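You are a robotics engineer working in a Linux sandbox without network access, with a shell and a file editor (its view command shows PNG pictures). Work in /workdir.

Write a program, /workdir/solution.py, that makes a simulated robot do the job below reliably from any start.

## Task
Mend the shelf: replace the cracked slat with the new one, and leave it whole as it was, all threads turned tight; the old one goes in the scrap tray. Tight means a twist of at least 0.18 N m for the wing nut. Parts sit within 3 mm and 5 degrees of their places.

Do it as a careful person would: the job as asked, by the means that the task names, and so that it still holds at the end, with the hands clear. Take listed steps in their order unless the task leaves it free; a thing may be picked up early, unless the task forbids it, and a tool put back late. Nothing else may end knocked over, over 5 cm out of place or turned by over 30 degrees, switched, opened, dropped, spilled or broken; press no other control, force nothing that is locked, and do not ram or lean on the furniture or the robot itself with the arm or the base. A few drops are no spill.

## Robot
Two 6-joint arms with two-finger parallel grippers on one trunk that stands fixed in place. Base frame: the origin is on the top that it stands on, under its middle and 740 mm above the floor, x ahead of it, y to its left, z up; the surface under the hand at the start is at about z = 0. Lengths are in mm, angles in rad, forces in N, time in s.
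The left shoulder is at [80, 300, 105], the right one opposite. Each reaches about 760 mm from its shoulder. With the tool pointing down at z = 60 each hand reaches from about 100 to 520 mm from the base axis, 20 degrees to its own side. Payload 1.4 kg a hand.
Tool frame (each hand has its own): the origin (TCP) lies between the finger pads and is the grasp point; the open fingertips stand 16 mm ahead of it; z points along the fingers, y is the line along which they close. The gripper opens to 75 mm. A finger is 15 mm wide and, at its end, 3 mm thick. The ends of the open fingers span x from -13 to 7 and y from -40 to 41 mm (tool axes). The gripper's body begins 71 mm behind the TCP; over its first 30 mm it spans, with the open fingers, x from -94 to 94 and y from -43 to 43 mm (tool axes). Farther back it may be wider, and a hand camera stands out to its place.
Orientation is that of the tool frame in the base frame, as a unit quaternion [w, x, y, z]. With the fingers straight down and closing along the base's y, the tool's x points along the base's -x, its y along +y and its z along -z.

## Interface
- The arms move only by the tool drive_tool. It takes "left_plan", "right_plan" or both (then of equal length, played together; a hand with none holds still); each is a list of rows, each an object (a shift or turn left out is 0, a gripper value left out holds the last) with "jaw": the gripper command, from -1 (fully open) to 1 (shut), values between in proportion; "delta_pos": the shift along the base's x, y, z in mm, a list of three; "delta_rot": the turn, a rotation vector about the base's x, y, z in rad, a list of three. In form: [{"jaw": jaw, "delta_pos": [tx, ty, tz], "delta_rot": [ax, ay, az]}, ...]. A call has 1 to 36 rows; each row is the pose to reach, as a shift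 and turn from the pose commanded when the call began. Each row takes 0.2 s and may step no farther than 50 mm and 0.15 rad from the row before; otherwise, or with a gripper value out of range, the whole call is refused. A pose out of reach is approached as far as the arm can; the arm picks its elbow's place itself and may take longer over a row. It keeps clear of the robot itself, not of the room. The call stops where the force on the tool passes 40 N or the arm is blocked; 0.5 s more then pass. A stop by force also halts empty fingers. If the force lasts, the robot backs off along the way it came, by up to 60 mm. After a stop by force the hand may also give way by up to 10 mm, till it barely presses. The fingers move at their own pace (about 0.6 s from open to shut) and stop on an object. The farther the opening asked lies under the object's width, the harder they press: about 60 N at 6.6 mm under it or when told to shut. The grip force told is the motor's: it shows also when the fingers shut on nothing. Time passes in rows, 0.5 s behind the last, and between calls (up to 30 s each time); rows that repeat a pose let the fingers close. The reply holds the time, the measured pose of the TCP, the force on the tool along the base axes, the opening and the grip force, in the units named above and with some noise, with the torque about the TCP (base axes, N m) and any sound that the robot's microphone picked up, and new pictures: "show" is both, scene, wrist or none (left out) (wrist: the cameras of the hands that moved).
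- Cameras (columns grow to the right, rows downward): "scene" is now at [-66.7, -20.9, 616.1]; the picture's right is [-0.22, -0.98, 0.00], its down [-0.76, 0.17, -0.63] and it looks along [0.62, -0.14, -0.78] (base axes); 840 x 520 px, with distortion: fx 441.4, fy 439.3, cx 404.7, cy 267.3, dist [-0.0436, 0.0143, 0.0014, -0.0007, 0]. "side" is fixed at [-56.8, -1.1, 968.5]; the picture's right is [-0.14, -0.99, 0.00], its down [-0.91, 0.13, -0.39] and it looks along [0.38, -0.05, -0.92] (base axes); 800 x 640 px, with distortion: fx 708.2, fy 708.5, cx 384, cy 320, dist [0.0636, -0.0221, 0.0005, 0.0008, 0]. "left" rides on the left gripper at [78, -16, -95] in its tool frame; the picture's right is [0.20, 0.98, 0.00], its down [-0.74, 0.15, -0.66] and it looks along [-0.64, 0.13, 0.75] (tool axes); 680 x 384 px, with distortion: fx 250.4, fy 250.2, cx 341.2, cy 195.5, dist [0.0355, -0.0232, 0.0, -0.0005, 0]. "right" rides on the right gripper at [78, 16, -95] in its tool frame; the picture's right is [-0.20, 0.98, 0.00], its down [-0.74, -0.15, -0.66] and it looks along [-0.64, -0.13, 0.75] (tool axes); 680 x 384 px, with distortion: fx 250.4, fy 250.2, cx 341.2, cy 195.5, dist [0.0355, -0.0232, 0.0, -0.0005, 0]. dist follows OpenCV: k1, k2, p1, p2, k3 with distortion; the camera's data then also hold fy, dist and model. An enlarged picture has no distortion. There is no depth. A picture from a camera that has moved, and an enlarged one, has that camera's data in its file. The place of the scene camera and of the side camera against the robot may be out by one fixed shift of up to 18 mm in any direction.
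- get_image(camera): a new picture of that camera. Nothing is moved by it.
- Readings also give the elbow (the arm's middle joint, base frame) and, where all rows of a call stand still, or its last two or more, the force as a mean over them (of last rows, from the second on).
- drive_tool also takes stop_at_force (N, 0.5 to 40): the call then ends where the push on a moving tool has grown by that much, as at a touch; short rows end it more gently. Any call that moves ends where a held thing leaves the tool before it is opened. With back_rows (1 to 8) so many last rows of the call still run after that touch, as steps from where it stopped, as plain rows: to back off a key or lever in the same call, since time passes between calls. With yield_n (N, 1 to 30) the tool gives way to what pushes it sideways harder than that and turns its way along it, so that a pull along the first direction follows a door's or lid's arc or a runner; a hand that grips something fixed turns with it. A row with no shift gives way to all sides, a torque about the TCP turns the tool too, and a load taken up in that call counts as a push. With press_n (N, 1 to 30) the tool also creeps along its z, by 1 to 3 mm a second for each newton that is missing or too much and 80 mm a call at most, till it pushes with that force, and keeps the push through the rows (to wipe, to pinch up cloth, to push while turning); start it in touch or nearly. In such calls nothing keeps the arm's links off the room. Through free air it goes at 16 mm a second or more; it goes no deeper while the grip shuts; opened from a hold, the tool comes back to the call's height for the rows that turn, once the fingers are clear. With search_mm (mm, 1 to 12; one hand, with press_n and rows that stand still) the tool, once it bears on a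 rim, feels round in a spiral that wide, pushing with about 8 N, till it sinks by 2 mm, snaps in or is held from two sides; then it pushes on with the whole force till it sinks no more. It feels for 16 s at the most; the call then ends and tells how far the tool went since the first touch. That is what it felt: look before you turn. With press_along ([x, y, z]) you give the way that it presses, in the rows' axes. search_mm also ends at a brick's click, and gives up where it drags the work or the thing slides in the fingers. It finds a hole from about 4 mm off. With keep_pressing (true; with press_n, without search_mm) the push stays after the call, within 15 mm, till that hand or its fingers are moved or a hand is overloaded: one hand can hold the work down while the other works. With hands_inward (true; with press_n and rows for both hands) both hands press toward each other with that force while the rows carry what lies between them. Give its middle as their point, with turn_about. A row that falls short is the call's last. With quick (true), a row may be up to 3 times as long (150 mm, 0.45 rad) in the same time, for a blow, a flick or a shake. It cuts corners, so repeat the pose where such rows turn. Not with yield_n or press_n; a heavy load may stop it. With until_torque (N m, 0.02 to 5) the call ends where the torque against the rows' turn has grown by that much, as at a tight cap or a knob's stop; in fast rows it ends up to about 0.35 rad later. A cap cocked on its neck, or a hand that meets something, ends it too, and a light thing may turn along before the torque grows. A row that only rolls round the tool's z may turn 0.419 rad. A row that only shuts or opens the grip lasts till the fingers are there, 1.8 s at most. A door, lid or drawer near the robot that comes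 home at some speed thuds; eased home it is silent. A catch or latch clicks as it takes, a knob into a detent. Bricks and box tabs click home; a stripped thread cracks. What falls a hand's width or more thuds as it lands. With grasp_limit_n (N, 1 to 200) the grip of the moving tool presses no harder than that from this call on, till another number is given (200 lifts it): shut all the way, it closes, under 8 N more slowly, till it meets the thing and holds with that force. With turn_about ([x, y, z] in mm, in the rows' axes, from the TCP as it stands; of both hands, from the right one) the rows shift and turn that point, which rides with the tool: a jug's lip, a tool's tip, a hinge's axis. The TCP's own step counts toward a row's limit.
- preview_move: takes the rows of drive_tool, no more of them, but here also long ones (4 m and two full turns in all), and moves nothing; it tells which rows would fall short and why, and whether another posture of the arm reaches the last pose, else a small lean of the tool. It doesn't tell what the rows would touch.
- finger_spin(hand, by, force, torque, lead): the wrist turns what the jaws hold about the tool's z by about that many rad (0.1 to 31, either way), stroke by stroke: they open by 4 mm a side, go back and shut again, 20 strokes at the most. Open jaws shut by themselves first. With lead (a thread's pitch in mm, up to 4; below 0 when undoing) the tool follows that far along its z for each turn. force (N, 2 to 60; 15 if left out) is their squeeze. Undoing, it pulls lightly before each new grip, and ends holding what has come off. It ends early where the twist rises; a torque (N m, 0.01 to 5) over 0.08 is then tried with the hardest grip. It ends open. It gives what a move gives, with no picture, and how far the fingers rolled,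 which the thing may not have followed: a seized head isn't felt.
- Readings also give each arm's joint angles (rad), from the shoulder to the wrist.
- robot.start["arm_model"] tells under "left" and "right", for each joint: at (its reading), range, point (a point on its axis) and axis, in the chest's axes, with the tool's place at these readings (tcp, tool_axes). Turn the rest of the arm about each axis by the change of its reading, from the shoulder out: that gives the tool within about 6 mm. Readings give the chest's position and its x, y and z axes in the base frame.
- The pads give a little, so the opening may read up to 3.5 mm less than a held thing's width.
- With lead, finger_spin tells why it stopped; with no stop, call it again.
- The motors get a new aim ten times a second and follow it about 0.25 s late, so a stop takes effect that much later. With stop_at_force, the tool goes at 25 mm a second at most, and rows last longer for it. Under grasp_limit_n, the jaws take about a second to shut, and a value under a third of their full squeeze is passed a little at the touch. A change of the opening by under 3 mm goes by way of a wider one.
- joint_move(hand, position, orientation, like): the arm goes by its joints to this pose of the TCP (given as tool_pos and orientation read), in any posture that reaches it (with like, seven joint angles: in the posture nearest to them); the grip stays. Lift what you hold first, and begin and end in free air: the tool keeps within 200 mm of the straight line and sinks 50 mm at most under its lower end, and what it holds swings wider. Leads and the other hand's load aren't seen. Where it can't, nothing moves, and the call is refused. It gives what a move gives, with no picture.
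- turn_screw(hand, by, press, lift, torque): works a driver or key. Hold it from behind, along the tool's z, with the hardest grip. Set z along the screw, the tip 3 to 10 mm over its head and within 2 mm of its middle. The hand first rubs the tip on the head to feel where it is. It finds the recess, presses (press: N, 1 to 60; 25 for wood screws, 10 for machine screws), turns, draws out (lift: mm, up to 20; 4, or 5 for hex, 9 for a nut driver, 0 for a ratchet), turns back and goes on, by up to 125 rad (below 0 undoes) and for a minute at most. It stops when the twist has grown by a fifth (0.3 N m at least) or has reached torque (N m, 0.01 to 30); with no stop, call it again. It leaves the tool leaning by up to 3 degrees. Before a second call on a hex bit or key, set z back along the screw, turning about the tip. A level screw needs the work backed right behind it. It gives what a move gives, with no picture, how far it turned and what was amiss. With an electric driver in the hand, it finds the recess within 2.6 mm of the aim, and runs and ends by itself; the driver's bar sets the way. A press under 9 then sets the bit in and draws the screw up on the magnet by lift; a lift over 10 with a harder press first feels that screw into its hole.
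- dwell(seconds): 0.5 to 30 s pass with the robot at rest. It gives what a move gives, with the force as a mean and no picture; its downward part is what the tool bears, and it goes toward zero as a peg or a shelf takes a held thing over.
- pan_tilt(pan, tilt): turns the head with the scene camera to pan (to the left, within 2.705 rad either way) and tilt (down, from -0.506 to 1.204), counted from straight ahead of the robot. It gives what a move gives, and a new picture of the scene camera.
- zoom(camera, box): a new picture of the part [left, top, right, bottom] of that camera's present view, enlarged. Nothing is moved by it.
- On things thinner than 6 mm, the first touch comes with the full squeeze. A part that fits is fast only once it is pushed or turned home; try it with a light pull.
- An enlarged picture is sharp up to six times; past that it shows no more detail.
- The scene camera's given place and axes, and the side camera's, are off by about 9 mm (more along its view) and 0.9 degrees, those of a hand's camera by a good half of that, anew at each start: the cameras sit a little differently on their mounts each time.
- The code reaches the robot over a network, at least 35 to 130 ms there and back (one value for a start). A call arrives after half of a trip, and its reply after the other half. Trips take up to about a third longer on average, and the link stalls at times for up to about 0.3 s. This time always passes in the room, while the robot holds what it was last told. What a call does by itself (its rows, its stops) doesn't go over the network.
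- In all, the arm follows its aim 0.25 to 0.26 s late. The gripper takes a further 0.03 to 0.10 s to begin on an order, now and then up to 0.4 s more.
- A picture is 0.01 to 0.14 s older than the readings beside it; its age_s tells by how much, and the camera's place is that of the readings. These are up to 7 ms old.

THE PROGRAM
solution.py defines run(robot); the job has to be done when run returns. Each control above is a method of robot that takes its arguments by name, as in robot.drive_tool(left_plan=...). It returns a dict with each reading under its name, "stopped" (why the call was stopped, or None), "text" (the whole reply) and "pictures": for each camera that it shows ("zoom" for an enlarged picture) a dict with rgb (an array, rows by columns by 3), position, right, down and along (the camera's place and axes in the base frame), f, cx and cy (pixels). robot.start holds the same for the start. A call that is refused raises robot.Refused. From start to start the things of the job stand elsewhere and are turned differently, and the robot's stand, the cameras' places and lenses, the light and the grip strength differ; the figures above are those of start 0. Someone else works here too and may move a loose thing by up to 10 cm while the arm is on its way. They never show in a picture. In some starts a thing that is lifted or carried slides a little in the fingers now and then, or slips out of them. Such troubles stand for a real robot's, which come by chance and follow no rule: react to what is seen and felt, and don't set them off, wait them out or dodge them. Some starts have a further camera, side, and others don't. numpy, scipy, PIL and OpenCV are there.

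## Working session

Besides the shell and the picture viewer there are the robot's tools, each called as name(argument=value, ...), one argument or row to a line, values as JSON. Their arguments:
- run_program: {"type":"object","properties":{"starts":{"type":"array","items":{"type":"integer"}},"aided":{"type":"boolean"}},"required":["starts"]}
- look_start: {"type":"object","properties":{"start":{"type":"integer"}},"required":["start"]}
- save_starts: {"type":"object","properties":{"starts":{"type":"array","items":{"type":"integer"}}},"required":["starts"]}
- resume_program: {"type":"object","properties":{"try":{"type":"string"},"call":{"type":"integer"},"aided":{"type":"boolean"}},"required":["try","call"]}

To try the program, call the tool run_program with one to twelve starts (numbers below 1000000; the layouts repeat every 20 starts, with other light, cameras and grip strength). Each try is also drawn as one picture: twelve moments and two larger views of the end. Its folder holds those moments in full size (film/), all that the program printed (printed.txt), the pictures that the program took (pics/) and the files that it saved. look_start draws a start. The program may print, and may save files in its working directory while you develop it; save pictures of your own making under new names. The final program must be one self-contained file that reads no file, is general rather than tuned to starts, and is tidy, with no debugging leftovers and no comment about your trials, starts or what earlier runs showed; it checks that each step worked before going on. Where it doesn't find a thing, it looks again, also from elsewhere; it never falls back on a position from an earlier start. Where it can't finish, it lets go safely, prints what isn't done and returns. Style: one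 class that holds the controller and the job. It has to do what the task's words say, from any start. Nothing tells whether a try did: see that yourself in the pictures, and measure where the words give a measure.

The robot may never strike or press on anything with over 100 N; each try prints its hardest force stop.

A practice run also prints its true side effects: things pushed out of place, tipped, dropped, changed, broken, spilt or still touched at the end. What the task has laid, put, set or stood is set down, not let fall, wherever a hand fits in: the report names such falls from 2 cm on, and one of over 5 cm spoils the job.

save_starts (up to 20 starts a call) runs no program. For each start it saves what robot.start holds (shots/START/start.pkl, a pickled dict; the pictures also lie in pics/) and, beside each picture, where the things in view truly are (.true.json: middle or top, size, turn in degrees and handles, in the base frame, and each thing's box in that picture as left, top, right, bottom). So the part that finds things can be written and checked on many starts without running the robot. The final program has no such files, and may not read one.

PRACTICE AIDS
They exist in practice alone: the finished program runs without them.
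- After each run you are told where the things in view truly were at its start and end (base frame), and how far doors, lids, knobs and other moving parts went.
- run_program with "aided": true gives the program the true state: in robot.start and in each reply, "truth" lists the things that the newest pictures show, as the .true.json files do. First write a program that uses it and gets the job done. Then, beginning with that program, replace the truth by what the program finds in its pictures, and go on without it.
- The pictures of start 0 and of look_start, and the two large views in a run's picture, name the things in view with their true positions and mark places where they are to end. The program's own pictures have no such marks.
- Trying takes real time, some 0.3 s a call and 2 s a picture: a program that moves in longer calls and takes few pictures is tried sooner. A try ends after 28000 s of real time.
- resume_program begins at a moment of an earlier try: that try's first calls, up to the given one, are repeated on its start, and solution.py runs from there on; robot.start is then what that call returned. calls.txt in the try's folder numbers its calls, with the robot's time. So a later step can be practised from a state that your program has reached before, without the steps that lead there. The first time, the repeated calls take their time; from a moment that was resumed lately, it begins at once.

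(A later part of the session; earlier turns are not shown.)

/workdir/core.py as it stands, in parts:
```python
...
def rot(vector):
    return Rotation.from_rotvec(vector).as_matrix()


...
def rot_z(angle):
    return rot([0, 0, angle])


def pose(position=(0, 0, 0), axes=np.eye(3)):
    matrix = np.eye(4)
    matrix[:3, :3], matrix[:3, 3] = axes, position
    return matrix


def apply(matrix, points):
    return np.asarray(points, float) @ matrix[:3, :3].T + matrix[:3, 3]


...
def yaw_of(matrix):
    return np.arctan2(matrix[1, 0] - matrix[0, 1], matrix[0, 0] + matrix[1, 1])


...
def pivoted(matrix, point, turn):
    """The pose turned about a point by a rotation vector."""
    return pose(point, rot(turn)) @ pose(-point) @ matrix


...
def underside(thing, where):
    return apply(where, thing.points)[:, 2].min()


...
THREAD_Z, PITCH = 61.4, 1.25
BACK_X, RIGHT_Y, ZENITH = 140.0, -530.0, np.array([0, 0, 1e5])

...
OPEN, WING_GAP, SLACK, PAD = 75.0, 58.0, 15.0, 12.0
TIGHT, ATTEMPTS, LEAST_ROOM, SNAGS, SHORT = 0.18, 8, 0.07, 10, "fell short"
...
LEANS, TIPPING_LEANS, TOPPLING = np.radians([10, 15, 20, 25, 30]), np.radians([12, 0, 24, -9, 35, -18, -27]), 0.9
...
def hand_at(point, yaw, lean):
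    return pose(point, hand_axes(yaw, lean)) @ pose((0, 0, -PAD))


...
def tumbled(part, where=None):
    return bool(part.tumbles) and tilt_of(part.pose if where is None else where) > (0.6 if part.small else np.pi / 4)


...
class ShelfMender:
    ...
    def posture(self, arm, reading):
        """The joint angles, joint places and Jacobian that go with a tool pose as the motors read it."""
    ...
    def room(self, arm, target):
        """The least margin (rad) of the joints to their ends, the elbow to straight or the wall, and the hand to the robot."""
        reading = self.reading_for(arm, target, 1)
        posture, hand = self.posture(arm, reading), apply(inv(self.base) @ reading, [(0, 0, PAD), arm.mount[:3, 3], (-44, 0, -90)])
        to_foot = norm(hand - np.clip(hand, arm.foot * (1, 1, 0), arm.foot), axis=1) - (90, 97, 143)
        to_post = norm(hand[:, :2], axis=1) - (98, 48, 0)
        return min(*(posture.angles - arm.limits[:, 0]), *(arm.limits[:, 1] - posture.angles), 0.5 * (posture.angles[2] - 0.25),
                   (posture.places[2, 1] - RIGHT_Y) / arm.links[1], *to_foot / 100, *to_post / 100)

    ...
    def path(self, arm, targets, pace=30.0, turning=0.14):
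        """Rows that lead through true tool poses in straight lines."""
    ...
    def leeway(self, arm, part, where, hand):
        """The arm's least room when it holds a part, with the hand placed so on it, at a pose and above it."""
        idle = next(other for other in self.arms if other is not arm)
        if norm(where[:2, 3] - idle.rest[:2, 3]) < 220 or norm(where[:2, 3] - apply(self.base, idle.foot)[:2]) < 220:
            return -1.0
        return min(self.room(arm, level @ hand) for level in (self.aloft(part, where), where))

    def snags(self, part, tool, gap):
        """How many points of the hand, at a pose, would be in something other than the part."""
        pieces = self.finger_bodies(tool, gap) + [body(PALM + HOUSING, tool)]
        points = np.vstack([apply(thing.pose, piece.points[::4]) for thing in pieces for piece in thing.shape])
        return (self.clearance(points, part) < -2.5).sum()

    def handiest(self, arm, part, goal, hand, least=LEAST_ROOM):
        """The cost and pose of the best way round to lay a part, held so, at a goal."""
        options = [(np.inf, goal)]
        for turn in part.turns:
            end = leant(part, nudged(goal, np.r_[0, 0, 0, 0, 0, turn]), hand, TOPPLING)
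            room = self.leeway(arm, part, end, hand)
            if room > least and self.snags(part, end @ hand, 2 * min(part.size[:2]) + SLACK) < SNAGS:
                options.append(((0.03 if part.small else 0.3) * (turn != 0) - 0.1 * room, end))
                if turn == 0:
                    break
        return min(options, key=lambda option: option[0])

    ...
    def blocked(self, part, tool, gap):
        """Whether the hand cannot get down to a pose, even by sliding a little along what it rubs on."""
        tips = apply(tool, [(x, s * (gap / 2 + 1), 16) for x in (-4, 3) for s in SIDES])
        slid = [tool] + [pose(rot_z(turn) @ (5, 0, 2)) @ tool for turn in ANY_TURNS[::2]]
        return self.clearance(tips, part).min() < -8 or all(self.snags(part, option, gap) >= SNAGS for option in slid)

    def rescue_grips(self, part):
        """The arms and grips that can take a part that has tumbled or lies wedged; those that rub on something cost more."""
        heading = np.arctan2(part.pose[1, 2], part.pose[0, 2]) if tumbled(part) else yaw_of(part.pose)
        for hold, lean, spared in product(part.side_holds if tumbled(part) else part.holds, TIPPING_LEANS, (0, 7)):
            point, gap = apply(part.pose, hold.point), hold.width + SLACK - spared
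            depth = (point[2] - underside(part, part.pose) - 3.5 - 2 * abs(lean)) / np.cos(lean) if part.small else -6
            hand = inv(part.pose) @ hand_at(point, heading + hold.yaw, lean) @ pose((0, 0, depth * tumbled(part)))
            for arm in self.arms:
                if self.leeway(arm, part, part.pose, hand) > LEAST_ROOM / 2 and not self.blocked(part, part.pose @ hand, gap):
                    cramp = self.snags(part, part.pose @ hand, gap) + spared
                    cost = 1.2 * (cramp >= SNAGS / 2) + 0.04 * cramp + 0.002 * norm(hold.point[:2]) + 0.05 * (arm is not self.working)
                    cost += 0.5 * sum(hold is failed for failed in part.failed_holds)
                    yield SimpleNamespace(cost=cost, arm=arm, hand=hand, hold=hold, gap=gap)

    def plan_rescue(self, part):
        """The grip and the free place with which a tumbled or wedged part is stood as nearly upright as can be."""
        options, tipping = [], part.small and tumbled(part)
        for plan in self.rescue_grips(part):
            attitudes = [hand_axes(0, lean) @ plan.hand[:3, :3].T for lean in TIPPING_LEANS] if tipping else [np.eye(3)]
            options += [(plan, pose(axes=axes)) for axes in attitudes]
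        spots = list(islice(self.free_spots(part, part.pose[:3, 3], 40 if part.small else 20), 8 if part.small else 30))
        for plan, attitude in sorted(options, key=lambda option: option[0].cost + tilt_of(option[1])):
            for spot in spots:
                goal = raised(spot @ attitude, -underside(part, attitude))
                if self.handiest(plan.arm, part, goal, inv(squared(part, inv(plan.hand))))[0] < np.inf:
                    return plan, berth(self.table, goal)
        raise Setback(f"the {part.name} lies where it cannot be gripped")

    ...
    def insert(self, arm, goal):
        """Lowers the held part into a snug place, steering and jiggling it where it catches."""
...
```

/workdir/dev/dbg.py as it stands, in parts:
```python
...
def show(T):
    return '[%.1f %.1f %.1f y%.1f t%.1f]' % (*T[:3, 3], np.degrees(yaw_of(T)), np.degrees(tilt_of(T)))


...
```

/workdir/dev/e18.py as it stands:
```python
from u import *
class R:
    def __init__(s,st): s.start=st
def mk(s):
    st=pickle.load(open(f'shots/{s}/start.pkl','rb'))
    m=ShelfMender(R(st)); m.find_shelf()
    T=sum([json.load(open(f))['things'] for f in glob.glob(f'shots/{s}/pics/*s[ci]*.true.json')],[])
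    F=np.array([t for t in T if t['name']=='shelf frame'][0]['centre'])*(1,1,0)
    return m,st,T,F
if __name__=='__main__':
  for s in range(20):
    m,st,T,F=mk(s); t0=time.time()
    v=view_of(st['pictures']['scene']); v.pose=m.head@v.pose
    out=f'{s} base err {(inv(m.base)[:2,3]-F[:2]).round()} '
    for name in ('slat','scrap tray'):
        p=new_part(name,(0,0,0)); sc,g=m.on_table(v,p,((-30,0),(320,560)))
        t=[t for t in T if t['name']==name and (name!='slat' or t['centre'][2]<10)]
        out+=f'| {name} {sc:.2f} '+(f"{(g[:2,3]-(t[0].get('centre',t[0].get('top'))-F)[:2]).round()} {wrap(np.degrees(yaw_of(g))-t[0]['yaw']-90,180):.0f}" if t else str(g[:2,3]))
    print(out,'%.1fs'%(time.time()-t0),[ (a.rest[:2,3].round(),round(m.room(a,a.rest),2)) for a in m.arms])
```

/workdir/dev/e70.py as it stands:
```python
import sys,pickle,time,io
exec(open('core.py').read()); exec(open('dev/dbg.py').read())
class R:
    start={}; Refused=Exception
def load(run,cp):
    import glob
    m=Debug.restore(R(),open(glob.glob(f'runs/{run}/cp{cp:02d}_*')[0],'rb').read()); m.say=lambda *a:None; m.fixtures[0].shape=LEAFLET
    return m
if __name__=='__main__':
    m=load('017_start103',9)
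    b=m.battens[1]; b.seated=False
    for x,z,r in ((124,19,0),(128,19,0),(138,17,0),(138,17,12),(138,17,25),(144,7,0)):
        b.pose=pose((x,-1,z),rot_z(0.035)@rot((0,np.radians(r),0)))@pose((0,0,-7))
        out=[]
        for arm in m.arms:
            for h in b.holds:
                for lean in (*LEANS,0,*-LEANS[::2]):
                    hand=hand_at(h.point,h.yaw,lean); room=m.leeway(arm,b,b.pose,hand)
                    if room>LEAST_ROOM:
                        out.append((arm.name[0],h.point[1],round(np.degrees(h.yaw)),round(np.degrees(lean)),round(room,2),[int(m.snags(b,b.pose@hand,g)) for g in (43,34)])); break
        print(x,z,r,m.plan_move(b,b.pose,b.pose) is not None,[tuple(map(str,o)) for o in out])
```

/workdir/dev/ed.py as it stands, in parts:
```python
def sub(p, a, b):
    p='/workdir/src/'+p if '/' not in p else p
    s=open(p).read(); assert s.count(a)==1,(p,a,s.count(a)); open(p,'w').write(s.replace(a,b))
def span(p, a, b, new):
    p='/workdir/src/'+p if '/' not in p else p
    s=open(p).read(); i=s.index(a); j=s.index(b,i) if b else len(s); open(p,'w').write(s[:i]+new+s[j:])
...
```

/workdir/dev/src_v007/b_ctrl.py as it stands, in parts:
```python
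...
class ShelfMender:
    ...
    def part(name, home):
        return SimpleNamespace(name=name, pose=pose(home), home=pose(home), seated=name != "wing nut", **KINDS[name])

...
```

```bash
cd /workdir && sed -n '490,498p' runs/022_start38/calls.txt | cut -c1-700; cat dev/dbg.py
```

```text
490 1250.3 s drive_tool
491 1250.3 s get_image
492 1258.1 s drive_tool
493 1261.5 s drive_tool
494 1262.5 s drive_tool
495 1264.0 s drive_tool
496 1264.1 s get_image
497 1267.5 s drive_tool
498 1270.9 s drive_tool


import pickle, time
np.set_printoptions(suppress=True, precision=1, linewidth=200)
DEG = np.array([1, 1, 1, 57.3, 57.3, 57.3])
SHAPES = ('FRAME', 'SLAT', 'OLD_SLAT', 'BATTEN', 'COLLAR', 'NUT', 'TRAY', 'TABLE')
FITS = []
_best_fit = best_fit


def best_fit(*a):
    FITS.append(_best_fit(*a))
    return FITS[-1]


def fits():
    s = ' '.join('%.2f/%d' % (f.share, f.count) for f in (FITS if len(FITS) < 4 else sorted(FITS, key=lambda f: -f.share)[:3]))
    FITS.clear()
    return s


def show(T):
    return '[%.1f %.1f %.1f y%.1f t%.1f]' % (*T[:3, 3], np.degrees(yaw_of(T)), np.degrees(tilt_of(T)))


class Tap:
    def __init__(self, robot, outer):
        self.__dict__.update(r=robot, o=outer, calls=0, start=robot.start, Refused=robot.Refused)

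    def __getattr__(self, k):
        def f(**kw):
            self.calls += 1
            r = getattr(self.r, k)(**kw)
            if 'truth' in r: self.o.readings['truth'] = r['truth']
            if r.get('pictures'): self.o.raw = list(r['pictures'].values())[0]
            odd = [l for l in r['text'].split('\n') if 'sound' in l or 'heard' in l or 'short' in l or (k == 'drive_tool' and not l.startswith(('time', 'left_', 'right_', 'chest', 'head', 'left joints', 'right joints', 'stopped', 'truth', 'stops so far')))]
            if r.get('stopped') or odd: self.o.say('!!', k, r.get('stopped'), odd)
            return r
        return f


def traced(name, after=None, top=False):
    def f(self, *a, **k):
        if top and self.depth == 0:
            self.op += 1
            if self.op < self.skip: return
            self.checkpoint(self.op)
        self.depth += 1
        if after is None: self.say('>', name, *[x.name for x in a if hasattr(x, 'name')])
        try:
            r = getattr(ShelfMender, name)(self, *a, **k)
            if after: self.say('<', name, getattr(r, 'name', r), after(self, *a, **k))
        except Setback as e:
            if not hasattr(e, 'told'): self.say('!! SETBACK in', name, e, '(gap %.1f)' % self.opening(self.working)); e.told = 1
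            raise
        finally:
            self.depth -= 1
        return r
    return f


def heldinfo(s, arm, *a, **k):
    return '%s gap %.1f F %s Tz %.2f' % (s.about(arm.held) if arm.held else '', s.opening(arm), np.array(s.readings[arm.name + '_ft_force']), s.torque(arm))


class Debug(ShelfMender):
    n = depth = op = skip = 0
    save = True

    def __init__(self, robot):
        super().__init__(Tap(robot, self))
        f = [t for t in robot.start.get('truth', []) if t['name'] == 'shelf frame']
        self.F0 = np.array(f[0]['centre']) * (1, 1, 0) if f else np.zeros(3)

    def say(self, *a):
        with open('log.txt', 'a') as f: print('%d %ds' % (self.robot.calls, self.readings['time']) + ' ' * self.depth, *a, file=f)

    def truth(self, name, near):
        T = self.readings.get('truth') or []
        c = [(np.r_[(np.array(t['centre']) - self.F0)[:2], t['foot_top_z'][0]], t['yaw'] + 90, t['tilt']) for t in T if name in t['name'] and 'centre' in t and 'tilt' in t]
        return '%s y%d t%d' % min(c, key=lambda a: norm(a[0] - near)) if c else ''

    def about(self, part):
        return show(part.pose) + ' true ' + self.truth(part.name, part.pose[:3, 3])

    def hand_picture(self, *a):
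        v = super().hand_picture(*a)
        self.n += 1
        v.n = self.n
        self.view = v
        return v

    def dump(self, v, tag):
        if not self.save: return
        ps = self.parts + ([tag] if hasattr(tag, 'name') and all(tag is not p for p in self.parts) else [])
        if hasattr(tag, 'name'): tag = [p is tag for p in ps].index(True)
        parts = [([k for k in SHAPES if globals()[k] is p.shape][0], p.pose, p.seated) for p in ps]
        d = dict(v.__dict__, rgb=cv2.imencode('.png', self.raw['rgb'])[1], parts=parts, hands=[(self.tool(a), self.opening(a)) for a in self.arms], truth=self.readings.get('truth'), F0=self.F0,
                 readings=[self.reading(a) for a in self.arms], tag=tag, base=self.base, hand=None)
        pickle.dump(d, open(f'v{v.n:03d}.pkl', 'wb'))

    def look(self, arm, point=None, enlarged=1.0):
        before = self.tool(arm); fits()
        v = super().look(arm, point, enlarged)
        self.say(f'  look v{v.n} {arm.name[0]} x{enlarged} {v.placed}', fits(), step_between(before, self.tool(arm)) * DEG)
        self.dump(v, 'look')
        return v

    def locate(self, arm, part, *a, **k):
        r = super().locate(arm, part, *a, **k)
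        self.say(f'  fit v{self.n} {part.name} {r}', fits(), self.about(part))
        self.dump(self.view, part)
        return r

    def choose_pose(self, v, part, guesses, prior):
        r = super().choose_pose(v, part, guesses, prior)
        self.say(f'  choose v{v.n} {part.name} {r}', fits(), 'guess', show(guesses[0]), self.about(part))
        self.dump(v, part)
        return r

    def on_table(self, *a):
        r = super().on_table(*a)
        self.say('  on_table %.2f' % r[0], show(r[1]))
        return r

    def see_nut(self, arm, nut):
        r = super().see_nut(arm, nut)
        self.say(f'  nut v{self.n} {r}', fits(), self.about(nut))
        self.dump(self.view, nut)
        return r

    def calibrate_camera(self, arm):
        fits()
        r = super().calibrate_camera(arm)
        self.say(f'  cal v{self.n} {r}', fits(), arm.mount[:3, 3])
        self.view.pose = self.tool(arm) @ arm.mount
        self.dump(self.view, 'cal')
        return r

    reach = traced('reach', lambda s, arm, t, *a, **k: step_between(t, s.tool(arm)) * DEG)
    ease = traced('ease', lambda s, arm, t: str(step_between(t[-1], s.tool(arm)) * DEG) + heldinfo(s, arm))
    twist = traced('twist', lambda s, arm, angle, **k: '%d ' % np.degrees(angle) + heldinfo(s, arm))
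    for _n in ('grasp', 'jiggle', 'hoist', 'lifts', 'draw_tight', 'carry'):
        locals()[_n] = traced(_n, heldinfo)
    for _n in ('pick', 'place', 'prepare', 'start_nut', 'tighten', 'search', 'empty_hand', 'plan_rescue', 'fish_out'):
        locals()[_n] = traced(_n)
    for _n in ('survey', 'unscrew', 'set_aside', 'scrap_old_slat', 'seat', 'fasten'):
        locals()[_n] = traced(_n, top=True)

    def checkpoint(self, k):
        """state at step k, for resume_program at call self.robot.calls"""
        shapes = {id(globals()[n]): n for n in SHAPES}
        for a in self.arms: a.views = []

        class P(pickle.Pickler):
            def persistent_id(s, o): return shapes.get(id(o))
        with open(f'cp{k:02d}_call{self.robot.calls}.pkl', 'wb') as f:
            P(f).dump(dict({a: b for a, b in self.__dict__.items() if a not in ('robot', 'view', 'raw')}, _calls=self.robot.calls))
        self.say('== checkpoint', k)

    @classmethod
    def restore(cls, robot, blob):
        import io

        class U(pickle.Unpickler):
            def persistent_load(s, n): return globals()[n]
        self = cls.__new__(cls)
        self.__dict__.update(U(io.BytesIO(blob)).load())
        self.robot = Tap(robot, self)
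        self.robot.calls = self._calls
        self.skip, self.op = self.op, 0
        self.readings.update({k: v for k, v in robot.start.items() if k != 'pictures'})
        return self


def run(robot):
    Debug(robot).mend()
```

```bash
cd /workdir && grep -l 'leant on' runs/*/log.txt | head -30; grep -h 'leant on' runs/021*/log.txt runs/020*/log.txt | cut -c1-150 | head; ls runs/022_start38/pics | tail -90 | head -40
```

```text
runs/016_start22/log.txt
runs/021_start2/log.txt
runs/021_start7/log.txt
runs/021_start8/log.txt
runs/022_start38/log.txt
336 1022s     !! drive_tool None ['the right forearm leant on something, up to 4 N']
215 591s    !! drive_tool None ['the right upper arm leant on something, up to 7 N']
200 563s     !! drive_tool None ['the left upper arm leant on something, up to 12 N']
201 571s     !! drive_tool None ['the left upper arm leant on something, up to 13 N']
203 574s     !! drive_tool None ['the left upper arm leant on something, up to 24 N']
204 579s     !! drive_tool None ['the left upper arm leant on something, up to 9 N']
205 583s     !! drive_tool None ['the left upper arm leant on something, up to 9 N']
206 585s    !! drive_tool None ['the left upper arm leant on something, up to 9 N']
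846_zoom.json
846_zoom.png
852_zoom.json
852_zoom.png
854_zoom.json
854_zoom.png
856_zoom.json
856_zoom.png
861_zoom.json
861_zoom.png
866_zoom.json
866_zoom.png
868_zoom.json
868_zoom.png
873_zoom.json
873_zoom.png
875_zoom.json
875_zoom.png
880_zoom.json
880_zoom.png
882_zoom.json
882_zoom.png
887_zoom.json
887_zoom.png
889_zoom.json
889_zoom.png
895_zoom.json
895_zoom.png
897_zoom.json
897_zoom.png
899_zoom.json
899_zoom.png
901_zoom.json
901_zoom.png
906_zoom.json
906_zoom.png
908_zoom.json
908_zoom.png
910_zoom.json
910_zoom.png
```

```bash
cd /workdir && cat > dev/e92.py <<'EOF'
from e70 import *
m=load('022_start38',9)
print(inv(m.base)[:3,3], m.base[:3,3])
for n in (147,148,149):
    d=pickle.load(open(f'runs/022_start38/v{n}.pkl','rb'))
    p=m.posture(m.arms[0],d['readings'][0]); print(n,np.degrees(p.angles),'\n',p.places, d['readings'][0][:3,3], m.room(m.arms[0],d['hands'][0][0]))
EOF
python3 dev/e92.py; grep -B6 -A3 'leant on' runs/021_start8/log.txt | cut -c1-170 | head -50;  grep -B4 -A3 'leant on' runs/021_start7/log.txt | cut -c1-170;  grep -B4 -A3 'leant on' runs/021_start2/log.txt | cut -c1-170; grep -B4 -A3 'leant on' runs/016_start22/log.txt | cut -c1-170
```

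```text
[358.8  -6.9   0. ] [-358.8    1.2    0. ]
147 [  12.5   51.1   29.   -87.7   23.  -101.8] 
 [[-294.  -298.   105. ]
 [-274.5 -293.3  105. ]
 [ -74.6 -245.6  270.7]
 [ 167.2 -187.8  314. ]
 [ 176.6 -185.6  240.5]
 [ 176.6 -185.6  240.5]] [178.4 -77.6 106.7] 0.11428830243645485
148 [-40.1  17.4  82.7 -87.5  21.9 -75.8] 
 [[-294.  -298.   105. ]
 [-278.4 -310.6  105. ]
 [-217.2 -360.5  356.9]
 [ -24.6 -517.3  312.4]
 [ -37.2 -507.1  240.1]
 [ -37.2 -507.1  240.1]] [  -4.9 -402.5  107.5] 0.15099282258566693
149 [-40.1  18.3  82.1 -84.7  21.7 -76.2] 
 [[-294.  -298.   105. ]
 [-278.5 -310.6  105. ]
 [-214.1 -363.1  355.6]
 [ -21.8 -520.   309.8]
 [ -37.5 -507.2  238.5]
 [ -37.5 -507.2  238.5]] [ -10.7 -398.6  107.9] 0.10201405405626418
197 560s      look v59 l x1.0 True 0.65/291 [ 0.3  0.   0.4  0.1  0.  -0. ]
197 560s    < lifts True [-246.5 50.0 42.0 y0.5 t52.2] true [-241.   49.   29.] y0 t52 gap 13.2 F [-0.9 -0.2 -1.8] Tz -0.01
197 560s    > place left
199 563s       look v60 l x1.0 True 0.75/120 [-0.2 -0.  -0.1 -0.1 -0.1  0. ]
199 563s       fit v60 batten True 0.85/84 [-246.4 50.9 87.5 y0.6 t52.3] true [-240.   50.   74.] y0 t52
199 563s     < hoist None [-246.4 50.9 87.5 y0.6 t52.3] true [-240.   50.   74.] y0 t52 gap 13.2 F [ 1.7 -0.2 -3.1] Tz -0.03
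200 563s     !! drive_tool None ['the left upper arm leant on something, up to 12 N']
201 571s     !! drive_tool None ['the left upper arm leant on something, up to 13 N']
202 574s       look v61 l x1.0 False 0.00/0 0.00/0 [-0.2 -0.1 -0.2 -0.  -0.  -0. ]
202 574s       fit v61 batten False 0.18/21 0.16/19 0.14/13 [-237.0 401.9 106.9 y176.5 t42.6] true [-257.  415.   89.] y145 t39
202 574s     < carry None [-237.0 401.9 106.9 y176.5 t42.6] true [-257.  415.   89.] y145 t39 gap 19.8 F [-2.2  6.1  9. ] Tz -1.14
203 574s     !! drive_tool None ['the left upper arm leant on something, up to 24 N']
203 579s     < reach None [-24.4  -3.2  14.5   0.2   6.9  -2.6]
204 579s     !! drive_tool None ['the left upper arm leant on something, up to 9 N']
204 583s     < ease None [-23.9  -3.3   7.8   0.2   7.   -2.3][-236.5 396.9 35.5 y177.7 t44.6] true [-265.  410.    0.] y140 t34 gap 25.1 F [-2.7  3.9 21.2] Tz -1.18
205 583s     !! drive_tool None ['the left upper arm leant on something, up to 9 N']
205 585s     < ease None [-24.   -3.1  14.4   0.2   7.1  -2.1][-236.6 397.1 35.0 y177.8 t44.4] true [-265.  410.    0.] y140 t34 gap 25.1 F [-1.7  2.5 24.6] Tz -0.96
205 585s    !! SETBACK in place the batten does not go down (gap 25.1)
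206 585s    !! drive_tool None ['the left upper arm leant on something, up to 9 N']
206 590s    < ease None [-2.2  2.1 22.   2.3  2.6 -1.5][-240.1 400.1 31.4 y175.5 t41.8] true [-266.  413.    0.] y141 t31 gap 24.7 F [ 4.8 -1.8 28. ] Tz -0.32
208 595s   > search batten
211 607s     look v62 l x1.0 True 0.51/195 [ 1.   0.2  0.2 -0.3 -0.3  0. ]
212 588s   > place right
214 591s      look v66 r x1.0 False 0.00/0 0.00/0 [ 0. -0. -0. -0.  0. -0.]
214 591s      fit v66 batten True 0.98/102 [-166.6 -377.4 98.1 y-151.4 t90.2] true [-172. -382.   83.] y210 t90
214 591s    < hoist None [-166.6 -377.4 98.1 y-151.4 t90.2] true [-172. -382.   83.] y210 t90 gap 13.6 F [ 0.4  0.2 -3.6] Tz -0.02
215 591s    !! drive_tool None ['the right upper arm leant on something, up to 7 N']
216 597s      look v67 r x1.0 False 0.00/0 0.00/0 [ 0. -0. -0. -0.  0. -0.]
216 597s      fit v67 batten True 0.94/105 [-163.2 -392.3 94.4 y-90.7 t52.4] true [-164. -398.   81.] y268 t52
216 597s    < carry None [-163.2 -392.3 94.4 y-90.7 t52.4] true [-164. -398.   81.] y268 t52 gap 13.7 F [ 0.5 -0.1 -0.7] Tz -0.02
330 1008s     fit v102 batten True 0.51/94 0.50/93 [150.2 1.7 15.2 y-3.2 t89.7] true [157.   0.   0.] y-3 t90
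333 1017s    < reach None [-0.5 -0.2  0.5  0.   0.1 -0.2]
334 1019s    < grasp None [150.2 1.7 15.2 y-3.2 t89.7] true [160.   0.   0.] y-3 t89 gap 13.2 F [ 1.7 -0.5  3. ] Tz -0.01
335 1022s     < ease None [  1.4  -0.5 -11.6  -0.5   0.3   0.2][154.1 0.9 17.6 y-3.6 t89.6] true [161.   0.   0.] y-3 t90 gap 13.2 F [-0.5  0.1 -1.8] Tz -0.03
336 1022s     !! drive_tool None ['the right forearm leant on something, up to 4 N']
336 1025s     < ease None [ 3.2  0.6  0.3  0.2 -1.2  0.5][156.3 2.2 15.4 y-2.6 t88.1] true [163.   2.   0.] y-3 t88 gap 13.2 F [-1.3  1.2  2.6] Tz 0.09
336 1025s    < lifts False [156.3 2.2 15.4 y-2.6 t88.1] true [163.   2.   0.] y-3 t88 gap 13.2 F [-1.3  1.2  2.6] Tz 0.09
337 1030s     < ease None [  1.2  -1.8 -15.2  -0.8   0.6   0.2][157.3 0.1 28.1 y-3.1 t88.6] true [164.   0.  10.] y-3 t89 gap 13.2 F [ 2.6  0.3 -2.2] Tz -0.06
528 1457s   > place right
530 1460s      look v161 r x1.0 True 0.78/453 [-0.8  0.1  0.3  0.  -0.   0. ]
530 1460s      fit v161 batten True 0.97/104 [-207.3 10.3 81.1 y-3.7 t1.4] true [-206.   10.   76.] y-4 t2
530 1460s    < hoist None [-207.3 10.3 81.1 y-3.7 t1.4] true [-206.   10.   76.] y-4 t2 gap 27.0 F [-0.7 -0.9 -3.5] Tz 0.03
531 1460s    !! drive_tool stopped in row 25 (right hand): the held thing left the tool; the commanded pose is now the measured one ['the right upper arm leant on somethi
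531 1466s    !! SETBACK in carry the batten slipped out of the fingers (gap 0.0)
531 1466s   > empty_hand
533 1471s   > search batten
```

View /workdir/runs/022_start38/film.png

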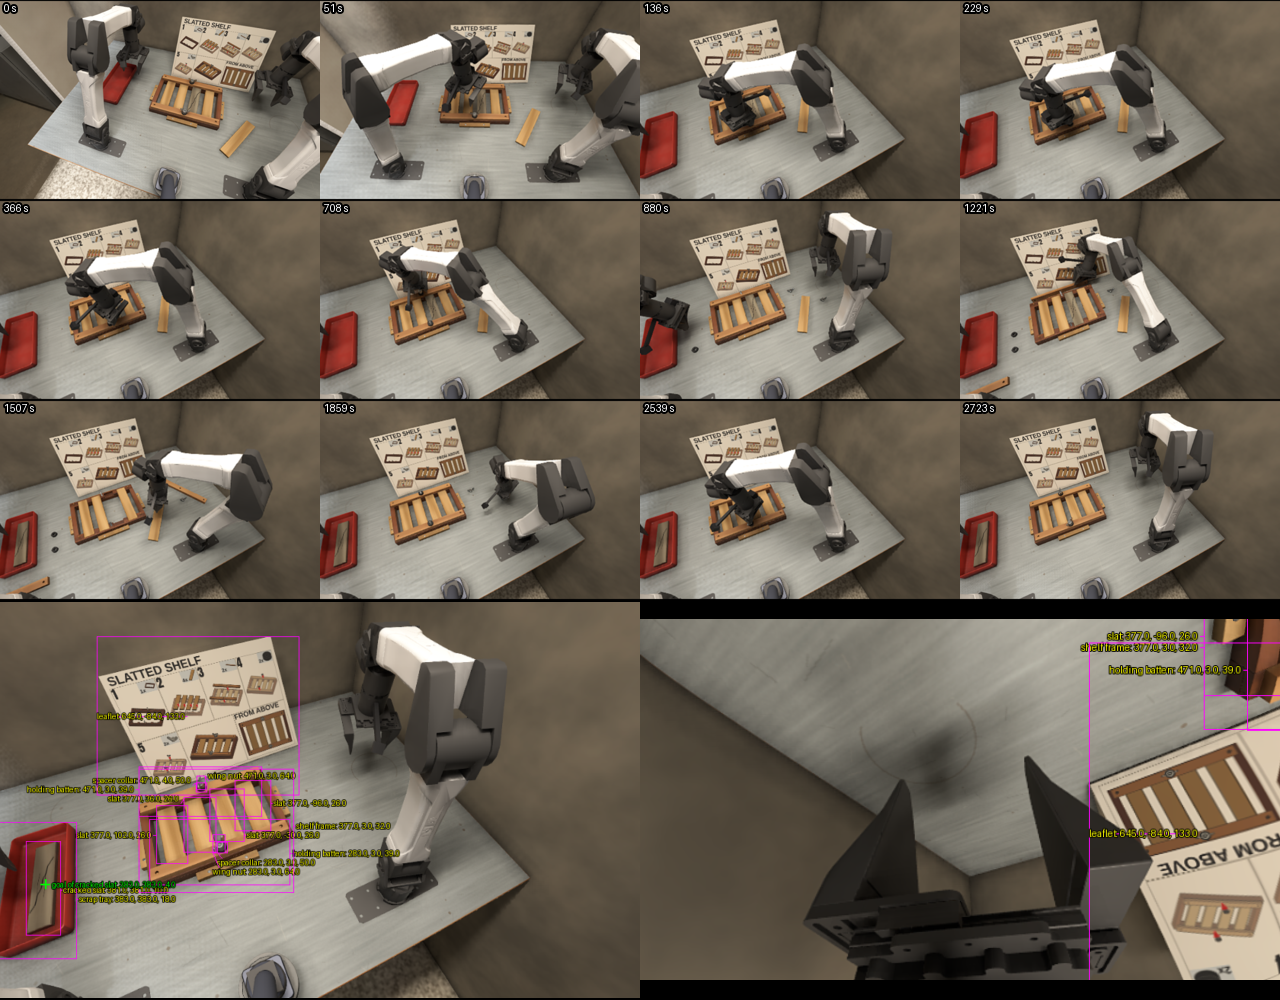

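```bash
cd /workdir && cp -r src dev/src_v022 && cat dev/ed.py && cat dev/dry.py
```

```text
def sub(p, a, b):
    p='/workdir/src/'+p if '/' not in p else p
    s=open(p).read(); assert s.count(a)==1,(p,a,s.count(a)); open(p,'w').write(s.replace(a,b))
def span(p, a, b, new):
    p='/workdir/src/'+p if '/' not in p else p
    s=open(p).read(); i=s.index(a); j=s.index(b,i) if b else len(s); open(p,'w').write(s[:i]+new+s[j:])
A,B,C,D,E,F='a_geom.py b_ctrl.py c_look.py d_handle.py e_nut.py f_job.py'.split()
"""kinematic stand-in: whole job, no pictures; reports rows with little room. usage: dry.py trouble seed..."""
from e18 import *
import traceback
class Dry(ShelfMender):
    def reading(s,a): return a.now if hasattr(a,'now') else ShelfMender.reading(s,a)
    def opening(s,a): return a.gap or s.w-1
    def send(s,a,aims,gap=None,**o):
        a.gap=a.gap if gap is None else gap
        names=[f.name for f in traceback.extract_stack()[-6:-1]]
        for p,q in zip([a.aim]+aims,aims):
            d=step_between(p,q); assert norm(d[:3])<=50 and norm(d[3:])<=.15,(d,names)
        rs=[s.room(a,s.corrected(a,t)) for t in aims]; k=int(np.argmin(rs))
        if rs[k]<-.035: s.out.append(f'room {rs[k]:.2f} {a.name} {"/".join(names)} at {aims[k][:3,3].round()} {np.degrees(s.posture(a,aims[k]).angles).round()} row {k}/{len(aims)}')
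        worst=0
        for t in aims[::2]:
            t=s.corrected(a,t)
            P=np.vstack([apply(t,[(x,y,z) for x in (-94,94) for y in (-45,45) for z in (-71,-110)]+[(0,40,16),(0,-40,16)])]+([apply(t@a.grip,a.held.points[::6])] if a.held else []))
            worst=max(worst,np.minimum(P[:,0]-146-0.75*P[:,2],s.lw-abs(P[:,1]-s.ly)).max())
        if worst>0: s.out.append(f'leaflet {worst:.0f} {"/".join(names)}')
        a.now=a.aim=aims[-1]; s.rows+=len(aims)
        if a.held:
            a.held.pose=s.tool(a)@a.grip
            if 'carry' in names and not a.held.small and s.rng.random()<s.trouble/3:
                p=a.held; a.held=None; p.pose=s.fallen(p,aims[s.rng.integers(len(aims))//2]@a.grip); s.out.append(f'  (slip {p.name} {p.pose[:3,3].round()} t{np.degrees(tilt_of(p.pose)):.0f})'); raise Setback('slipped')
        if 'until_torque' in o and s.rng.random()<.3: a.held.pose=levelled(a.held.pose,54); return 'torque'
    def look(s,*a): return SimpleNamespace(placed=True)
    def calibrate_camera(s,a): return True
    def locate(s,a,p,prior,wider=None,loose=False):
        if traceback.extract_stack()[-2].name=='confirm' and p.pose[2,3]<2 and a.now[2,3]>45 and s.rng.random()<s.trouble:
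            for _ in range(30):
                q=pose(rot_z(s.rng.uniform(0,7))@(s.rng.uniform(50,100),0,0))@p.pose@pose(axes=rot_z(s.rng.uniform(-.5,.5)))
                b,s.bookings=s.bookings,[]; ok=s.spacing(p,q)>3; s.bookings=b
                if ok: p.pose=q; s.out.append(f'  (moved {p.name} {q[:2,3].round()} {np.degrees(yaw_of(q)):.0f})'); return False
        return True
    def spot(s,a,p,place): return norm(p.pose[:2,3]-place[:2,3])<150
    def overviews(s): return []
    def see_nut(s,a,n): n.pose=pose((*n.home[:2,3],min(n.pose[2,3],61.4)),rot_z(yaw_of(n.pose))); return True
    def torque(s,a): return 0
    def draw_tight(s,*a): return True
    def grasp(s,a,p,w): s.w=w; ShelfMender.grasp(s,a,p,w)
    def lifts(s,a,h):
        if traceback.extract_stack()[-2].name=='start_nut': return False
        s.ease(a,[raised(s.tool(a),h)]); return True
    def insert(s,a,g): s.ease(a,[g@inv(a.grip)])
    touch_down=insert
    def find_cracked_slat(s): s.engage(min(s.arms,key=lambda a:norm(apply(s.base,a.foot)))); s.old_slat=s.slats[1]
    def find_loose(s,name,home):
        p=new_part(name,home); t=[t for t in s.T if t['name']=='slat' and t['centre'][2]<10][0]
        p.pose=pose((5,380,0)) if name!='slat' else pose((t['centre']-s.F)*(1,1,0),rot_z(np.radians(t['yaw']+90)))
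        s.parts.append(p); s.search(p); return p
import core
for seed in map(int,sys.argv[2:]):
    _,st,T,F=mk(seed%20); r=R(st); r.Refused=type('Refused',(Exception,),{}); m=Dry(r); m.T,m.F,m.out,m.rows,m.rng,m.trouble=T,F,[],0,np.random.default_rng(seed),float(sys.argv[1]); t0=time.time()
    for n in m.nuts: n.pose=raised(n.pose,5.5)
    if seed>=20:
        for a in m.arms: a.errors[:len(ERROR_SIGMA)]=0.5*ERROR_SIGMA*m.rng.normal(size=len(ERROR_SIGMA))
    L=[t for t in T if t['name']=='leaflet'][0]; m.ly,m.lw=L['centre'][1]-F[1],max(L['size'])/2+15
    core.print=lambda t:m.out.append(t)
    try: m.mend()
    except Exception: m.out.append(traceback.format_exc()[-900:])
    keep=[i for i,o in enumerate(m.out) if not o.startswith(('Looking again','Starting again','  ('))]; ev=[i for i,o in enumerate(m.out) if o.startswith('  (')]
    m.out=[o for i,o in enumerate(m.out) if i in keep or (i in ev[-1:] and 'mended' not in m.out[-1])]
    print(f'== {seed} {time.time()-t0:.0f}s',*[o for o in m.out ][-5:],sep='\n ' if len(m.out)>1 else ' ',flush=True)
```

```bash
cd /workdir && cat > dev/e93.py <<'EOF'
from e70 import *
import glob
from multiprocessing import Pool
def one(run):
    try: m=load(run,2)
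    except Exception as e: return run+' '+str(e)[:50]
    a=m.arms[0]; ks=[]; ds=[]
    for f in sorted(glob.glob(f'runs/{run}/v*.pkl')):
        d=pickle.load(open(f,'rb'))
        p=m.posture(a,d['readings'][0]).places; ks.append((p[3,1],p[2,1]))
        for n,T,s in d['parts']:
            if n in('BATTEN',) :
                P=apply(T,m.battens[0].points)
                ds.append(min(norm((P-apply(m.base,x.foot))[:,:2],axis=1).min() for x in m.arms))
    return '%s knuckle %.0f elbow %.0f batten-foot %.0f base %s'%(run,*np.min(ks,0),min(ds),inv(m.base)[:2,3].round())
print('\n'.join(Pool(3).map(one,[r[5:] for r in sorted(glob.glob('runs/01[78]_*')+glob.glob('runs/022_*'))],1)))
EOF
python3 dev/e93.py; nproc
```

```text
017_start100 knuckle -394 elbow -255 batten-foot 78 base [ 330. -128.]
017_start101 knuckle -409 elbow -379 batten-foot 65 base [324.  19.]
017_start102 knuckle -394 elbow -199 batten-foot 85 base [ 389. -151.]
017_start103 knuckle -392 elbow -277 batten-foot 108 base [379. -53.]
017_start104 knuckle -452 elbow -480 batten-foot 91 base [374. 148.]
017_start105 knuckle -395 elbow -236 batten-foot 90 base [ 392. -148.]
017_start106 knuckle -427 elbow -307 batten-foot 79 base [271. -36.]
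017_start107 knuckle -403 elbow -291 batten-foot 129 base [387. -37.]
017_start108 knuckle -391 elbow -482 batten-foot 130 base [363.  52.]
017_start109 knuckle -406 elbow -290 batten-foot 127 base [376. -32.]
017_start111 knuckle -392 elbow -387 batten-foot 152 base [383.   5.]
017_start115 knuckle -428 elbow -288 batten-foot 88 base [279. -43.]
018_start110 knuckle -415 elbow -293 batten-foot 76 base [278. -27.]
018_start112 knuckle -392 elbow -294 batten-foot 132 base [408. -49.]
018_start113 knuckle -424 elbow -298 batten-foot 121 base [381. -39.]
018_start114 knuckle -394 elbow -278 batten-foot 123 base [366. -65.]
018_start116 knuckle -402 elbow -289 batten-foot 140 base [366. -37.]
018_start117 knuckle -394 elbow -275 batten-foot 114 base [389. -56.]
018_start118 knuckle -402 elbow -369 batten-foot 139 base [367.  21.]
018_start119 knuckle -394 elbow -239 batten-foot 78 base [ 382. -105.]
018_start124 knuckle -490 elbow -517 batten-foot 100 base [393. 169.]
018_start128 knuckle -391 elbow -508 batten-foot 121 base [399.  58.]
018_start133 knuckle -403 elbow -284 batten-foot 125 base [378. -32.]
018_start136 knuckle -394 elbow -266 batten-foot 115 base [384. -46.]
022_start143 knuckle -392 elbow -258 batten-foot 137 base [393. -60.]
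022_start20 knuckle -399 elbow -291 batten-foot 151 base [324. -88.]
022_start21 knuckle -401 elbow -313 batten-foot 75 base [325.   3.]
022_start22 knuckle -412 elbow -357 batten-foot 98 base [ 361. -130.]
022_start24 knuckle -461 elbow -496 batten-foot 101 base [383. 155.]
022_start26 knuckle -415 elbow -378 batten-foot 72 base [274. -49.]
022_start29 knuckle -392 elbow -269 batten-foot 230 base [381. -60.]
022_start30 knuckle -424 elbow -289 batten-foot 105 base [276. -42.]
022_start33 knuckle -431 elbow -291 batten-foot 151 base [363. -42.]
022_start35 knuckle -460 elbow -311 batten-foot 95 base [290. -32.]
022_start36 knuckle -432 elbow -296 batten-foot 152 base [388. -31.]
022_start38 knuckle -520 elbow -375 batten-foot 78 base [359.  -7.]
2
```

```bash
cd /workdir && cat > dev/p23.py <<'EOF'
import sys; sys.path.insert(0,'dev')
from ed import *
sub(A,"BACK_X, RIGHT_Y, ZENITH = 140.0, -530.0, np.array([0, 0, 1e5])","BACK_X, ELBOW_Y, WRIST_Y, ZENITH = 140.0, -530.0, -512.0, np.array([0, 0, 1e5])")
sub(B,'''of the joints to their ends, the elbow to straight or the wall, and the hand to the robot."""''','''of the joints to their ends, the elbow to straight, the arm to the wall and the hand to the robot."""''')
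sub(B,"(posture.places[2, 1] - RIGHT_Y) / arm.links[1],","*(posture.places[2:4, 1] - (ELBOW_Y, WRIST_Y)) / arm.links[1],")
sub(D,'''            if room > least and self.snags(part, end @ hand, 2 * min(part.size[:2]) + SLACK) < SNAGS:''',
'''            to_shoulder = norm((apply(end, part.points) - apply(self.base, arm.foot))[:, :2], axis=1).min()
            if room > least and to_shoulder > 70 and self.snags(part, end @ hand, 2 * min(part.size[:2]) + SLACK) < SNAGS:''')
span(D,"    def rescue_grips","    def plan_rescue",'''    def rescue_grips(self, part):
        """The arms and grips that can take a part that has tumbled or lies wedged; those that rub on something cost more."""
        heading = np.arctan2(part.pose[1, 2], part.pose[0, 2]) if tumbled(part) else yaw_of(part.pose)
        sways = (0, -0.22, 0.22) if tumbled(part) and not part.small else (0,)
        for hold, lean, sway, spared in product(part.side_holds if tumbled(part) else part.holds, TIPPING_LEANS, sways, (0, 7)):
            point, gap = apply(part.pose, hold.point), hold.width + SLACK - spared
            depth = (point[2] - underside(part, part.pose) - 3.5 - 2 * abs(lean)) / np.cos(lean) if part.small else -6
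            tool = pivoted(hand_at(point, heading + hold.yaw, lean), point, part.pose[:3, 1] * sway) @ pose((0, 0, depth * tumbled(part)))
            hand = inv(part.pose) @ tool
            for arm in self.arms:
                if self.leeway(arm, part, part.pose, hand) > LEAST_ROOM / 2 and not self.blocked(part, tool, gap):
                    cramp = self.snags(part, tool, gap) + spared
                    cost = 1.2 * (cramp >= SNAGS / 2) + 0.04 * cramp + 0.002 * norm(hold.point[:2]) + 0.05 * (arm is not self.working)
                    cost += 0.3 * abs(sway) + 0.5 * sum(hold is failed for failed in part.failed_holds)
                    yield SimpleNamespace(cost=cost, arm=arm, hand=hand, hold=hold, gap=gap)

''')
sub(D,"8 if part.small else 30))","8 if part.small else 90))")
EOF
python3 dev/p23.py && cat src/[a-z]_*.py > core.py && cat > dev/e91.py <<'EOF'
from e70 import *
for run,P in (('022_start29',(140.4,-0.2,15.2,1.8,89.3)),('022_start143',(141.4,-0.4,18.6,3.0,93)),('022_start38',(143.1,-1.6,13.9,2.0,89.2)),('022_start36',(143.1,-1.6,13.9,2.0,89.2)),('022_start24',(143.1,-1.6,13.9,2.0,89.2))):
    m=load(run,9)
    b=m.battens[1]; b.seated=False
    b.pose=pose(P[:3],rot_z(np.radians(P[3]))@rot((0,np.radians(P[4]),0)))
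    print(run, inv(m.base)[:2,3].round(), 'middle',apply(b.pose,(0,0,7)))
    t=time.time()
    gs=sorted(m.rescue_grips(b),key=lambda p:p.cost)
    for p in gs[:6]: print('  ',p.arm.name,p.hold.point[1],p.gap,round(p.cost,2),100*(b.pose@p.hand)[:3,2],round(m.leeway(p.arm,b,b.pose,p.hand),2))
    p,st=m.plan_rescue(b); print(len(gs),p.arm.name,p.hold.point[1],p.gap,round(p.cost,2),100*(b.pose@p.hand)[:3,2],show(st.offset),time.time()-t)
EOF
python3 dev/e91.py
```

```text
022_start29 [381. -60.] middle [147.4   0.   15.3]
   right 0.0 29.0 0.07 [ 18.6  41.3 -89.2] 0.12
   right 0.0 29.0 0.07 [ 21.1  16.3 -96.4] 0.12
   right 0.0 29.0 0.07 [ 19.8  31.5 -92.8] 0.17
   right 0.0 29.0 0.07 [ 18.  46. -87.] 0.21
   right -35.0 29.0 0.14 [ 18.6  41.3 -89.2] 0.19
   right -35.0 29.0 0.14 [ 21.8   0.7 -97.6] 0.13
62 right 0.0 29.0 0.07 [ 18.6  41.3 -89.2] [-165.0 0.0 0.0 y0.0 t0.0] 6.302253484725952
022_start143 [393. -60.] middle [148.4  -0.   18.2]
   right 0.0 29.0 0.07 [ 17.8  41.7 -89.2] 0.16
   right 0.0 29.0 0.07 [ 21.8   1.1 -97.6] 0.07
   right 0.0 29.0 0.07 [ 20.7  16.8 -96.4] 0.12
   right 0.0 29.0 0.07 [ 19.1  31.9 -92.8] 0.17
   right 0.0 29.0 0.07 [ 17.   46.4 -87. ] 0.21
   right -35.0 29.0 0.14 [ 20.2  21.9 -95.5] 0.09
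74 right 0.0 29.0 0.07 [ 17.8  41.7 -89.2] [-165.0 0.0 0.0 y0.0 t0.0] 6.009716749191284
022_start38 [359.  -7.] middle [150.1  -1.4  14. ]
   left 0.0 29.0 0.07 [ 21.8 -30.2 -92.8] 0.04
   left 0.0 29.0 0.07 [ 21.  -44.7 -87. ] 0.07
   left 35.0 29.0 0.07 [  1.6 -45.4 -89.1] 0.11
   right 0.0 29.0 0.12 [ 19.7  31.6 -92.8] 0.06
   right 0.0 29.0 0.12 [ 17.8  46.  -87. ] 0.09
   left 35.0 29.0 0.14 [ 22.1 -14.9 -96.4] 0.06
70 right 0.0 29.0 0.12 [ 19.7  31.6 -92.8] [35.0 -375.0 0.0 y-30.0 t0.0] 5.563629627227783
022_start36 [388. -31.] middle [150.1  -1.4  14. ]
   right 0.0 29.0 0.12 [ 18.5  41.3 -89.2] 0.15
   right 0.0 29.0 0.12 [ 21.   16.4 -96.4] 0.04
   right 0.0 29.0 0.12 [ 19.7  31.6 -92.8] 0.08
   right 0.0 29.0 0.12 [ 17.8  46.  -87. ] 0.12
   left 80.0 29.0 0.16 [  1.6 -45.4 -89.1] 0.12
   right -35.0 29.0 0.19 [ 20.6  21.5 -95.5] 0.07
66 right 0.0 29.0 0.12 [ 18.5  41.3 -89.2] [-165.0 0.0 0.0 y0.0 t0.0] 5.405744314193726
022_start24 [383. 155.] middle [150.1  -1.4  14. ]
   left 0.0 29.0 0.0 [  1.1 -30.9 -95.1] 0.11
   left 0.0 29.0 0.0 [  1.6 -45.4 -89.1] 0.21
   left 0.0 29.0 0.07 [ 21.8   0.8 -97.6] 0.13
   left 0.0 29.0 0.07 [ 22.1 -14.9 -96.4] 0.19
   left 0.0 29.0 0.07 [ 21.8 -30.2 -92.8] 0.25
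   left 0.0 29.0 0.07 [ 21.  -44.7 -87. ] 0.3
120 left 0.0 29.0 0.07 [ 22.1 -20.  -95.5] [60.0 275.0 0.0 y90.0 t0.0] 7.154534578323364
```

```bash
cd /workdir && python3 - <<'EOF'
import sys; sys.path.insert(0,'dev')
from ed import *
sub(D,"cost += 0.3 * abs(sway) + 0.5 *","cost += 0.3 * abs(sway) + 0.05 * abs(lean) + 0.5 *")
EOF
cat src/[a-z]_*.py > core.py; (timeout 560 python3 dev/dry.py 0 20 21 22 23 24 25 26 27 28 29 > dev/o1.txt 2>&1 & timeout 560 python3 dev/dry.py 0 30 31 32 33 34 35 36 37 38 39 > dev/o2.txt 2>&1; wait); cut -c1-200 dev/o1.txt dev/o2.txt
```

```text
== 20 20s The shelf is mended.
== 21 19s The shelf is mended.
== 22 23s The shelf is mended.
== 23 19s The shelf is mended.
== 24 22s The shelf is mended.
== 25 33s The shelf is mended.
== 26 22s The shelf is mended.
== 27 22s The shelf is mended.
== 28 23s The shelf is mended.
== 29 23s The shelf is mended.
== 30 19s The shelf is mended.
== 31 19s The shelf is mended.
== 32 17s The shelf is mended.
== 33 22s The shelf is mended.
== 34 16s The shelf is mended.
== 35 18s The shelf is mended.
== 36 20s The shelf is mended.
== 37 24s The shelf is mended.
== 38 21s The shelf is mended.
== 39 30s The shelf is mended.
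```

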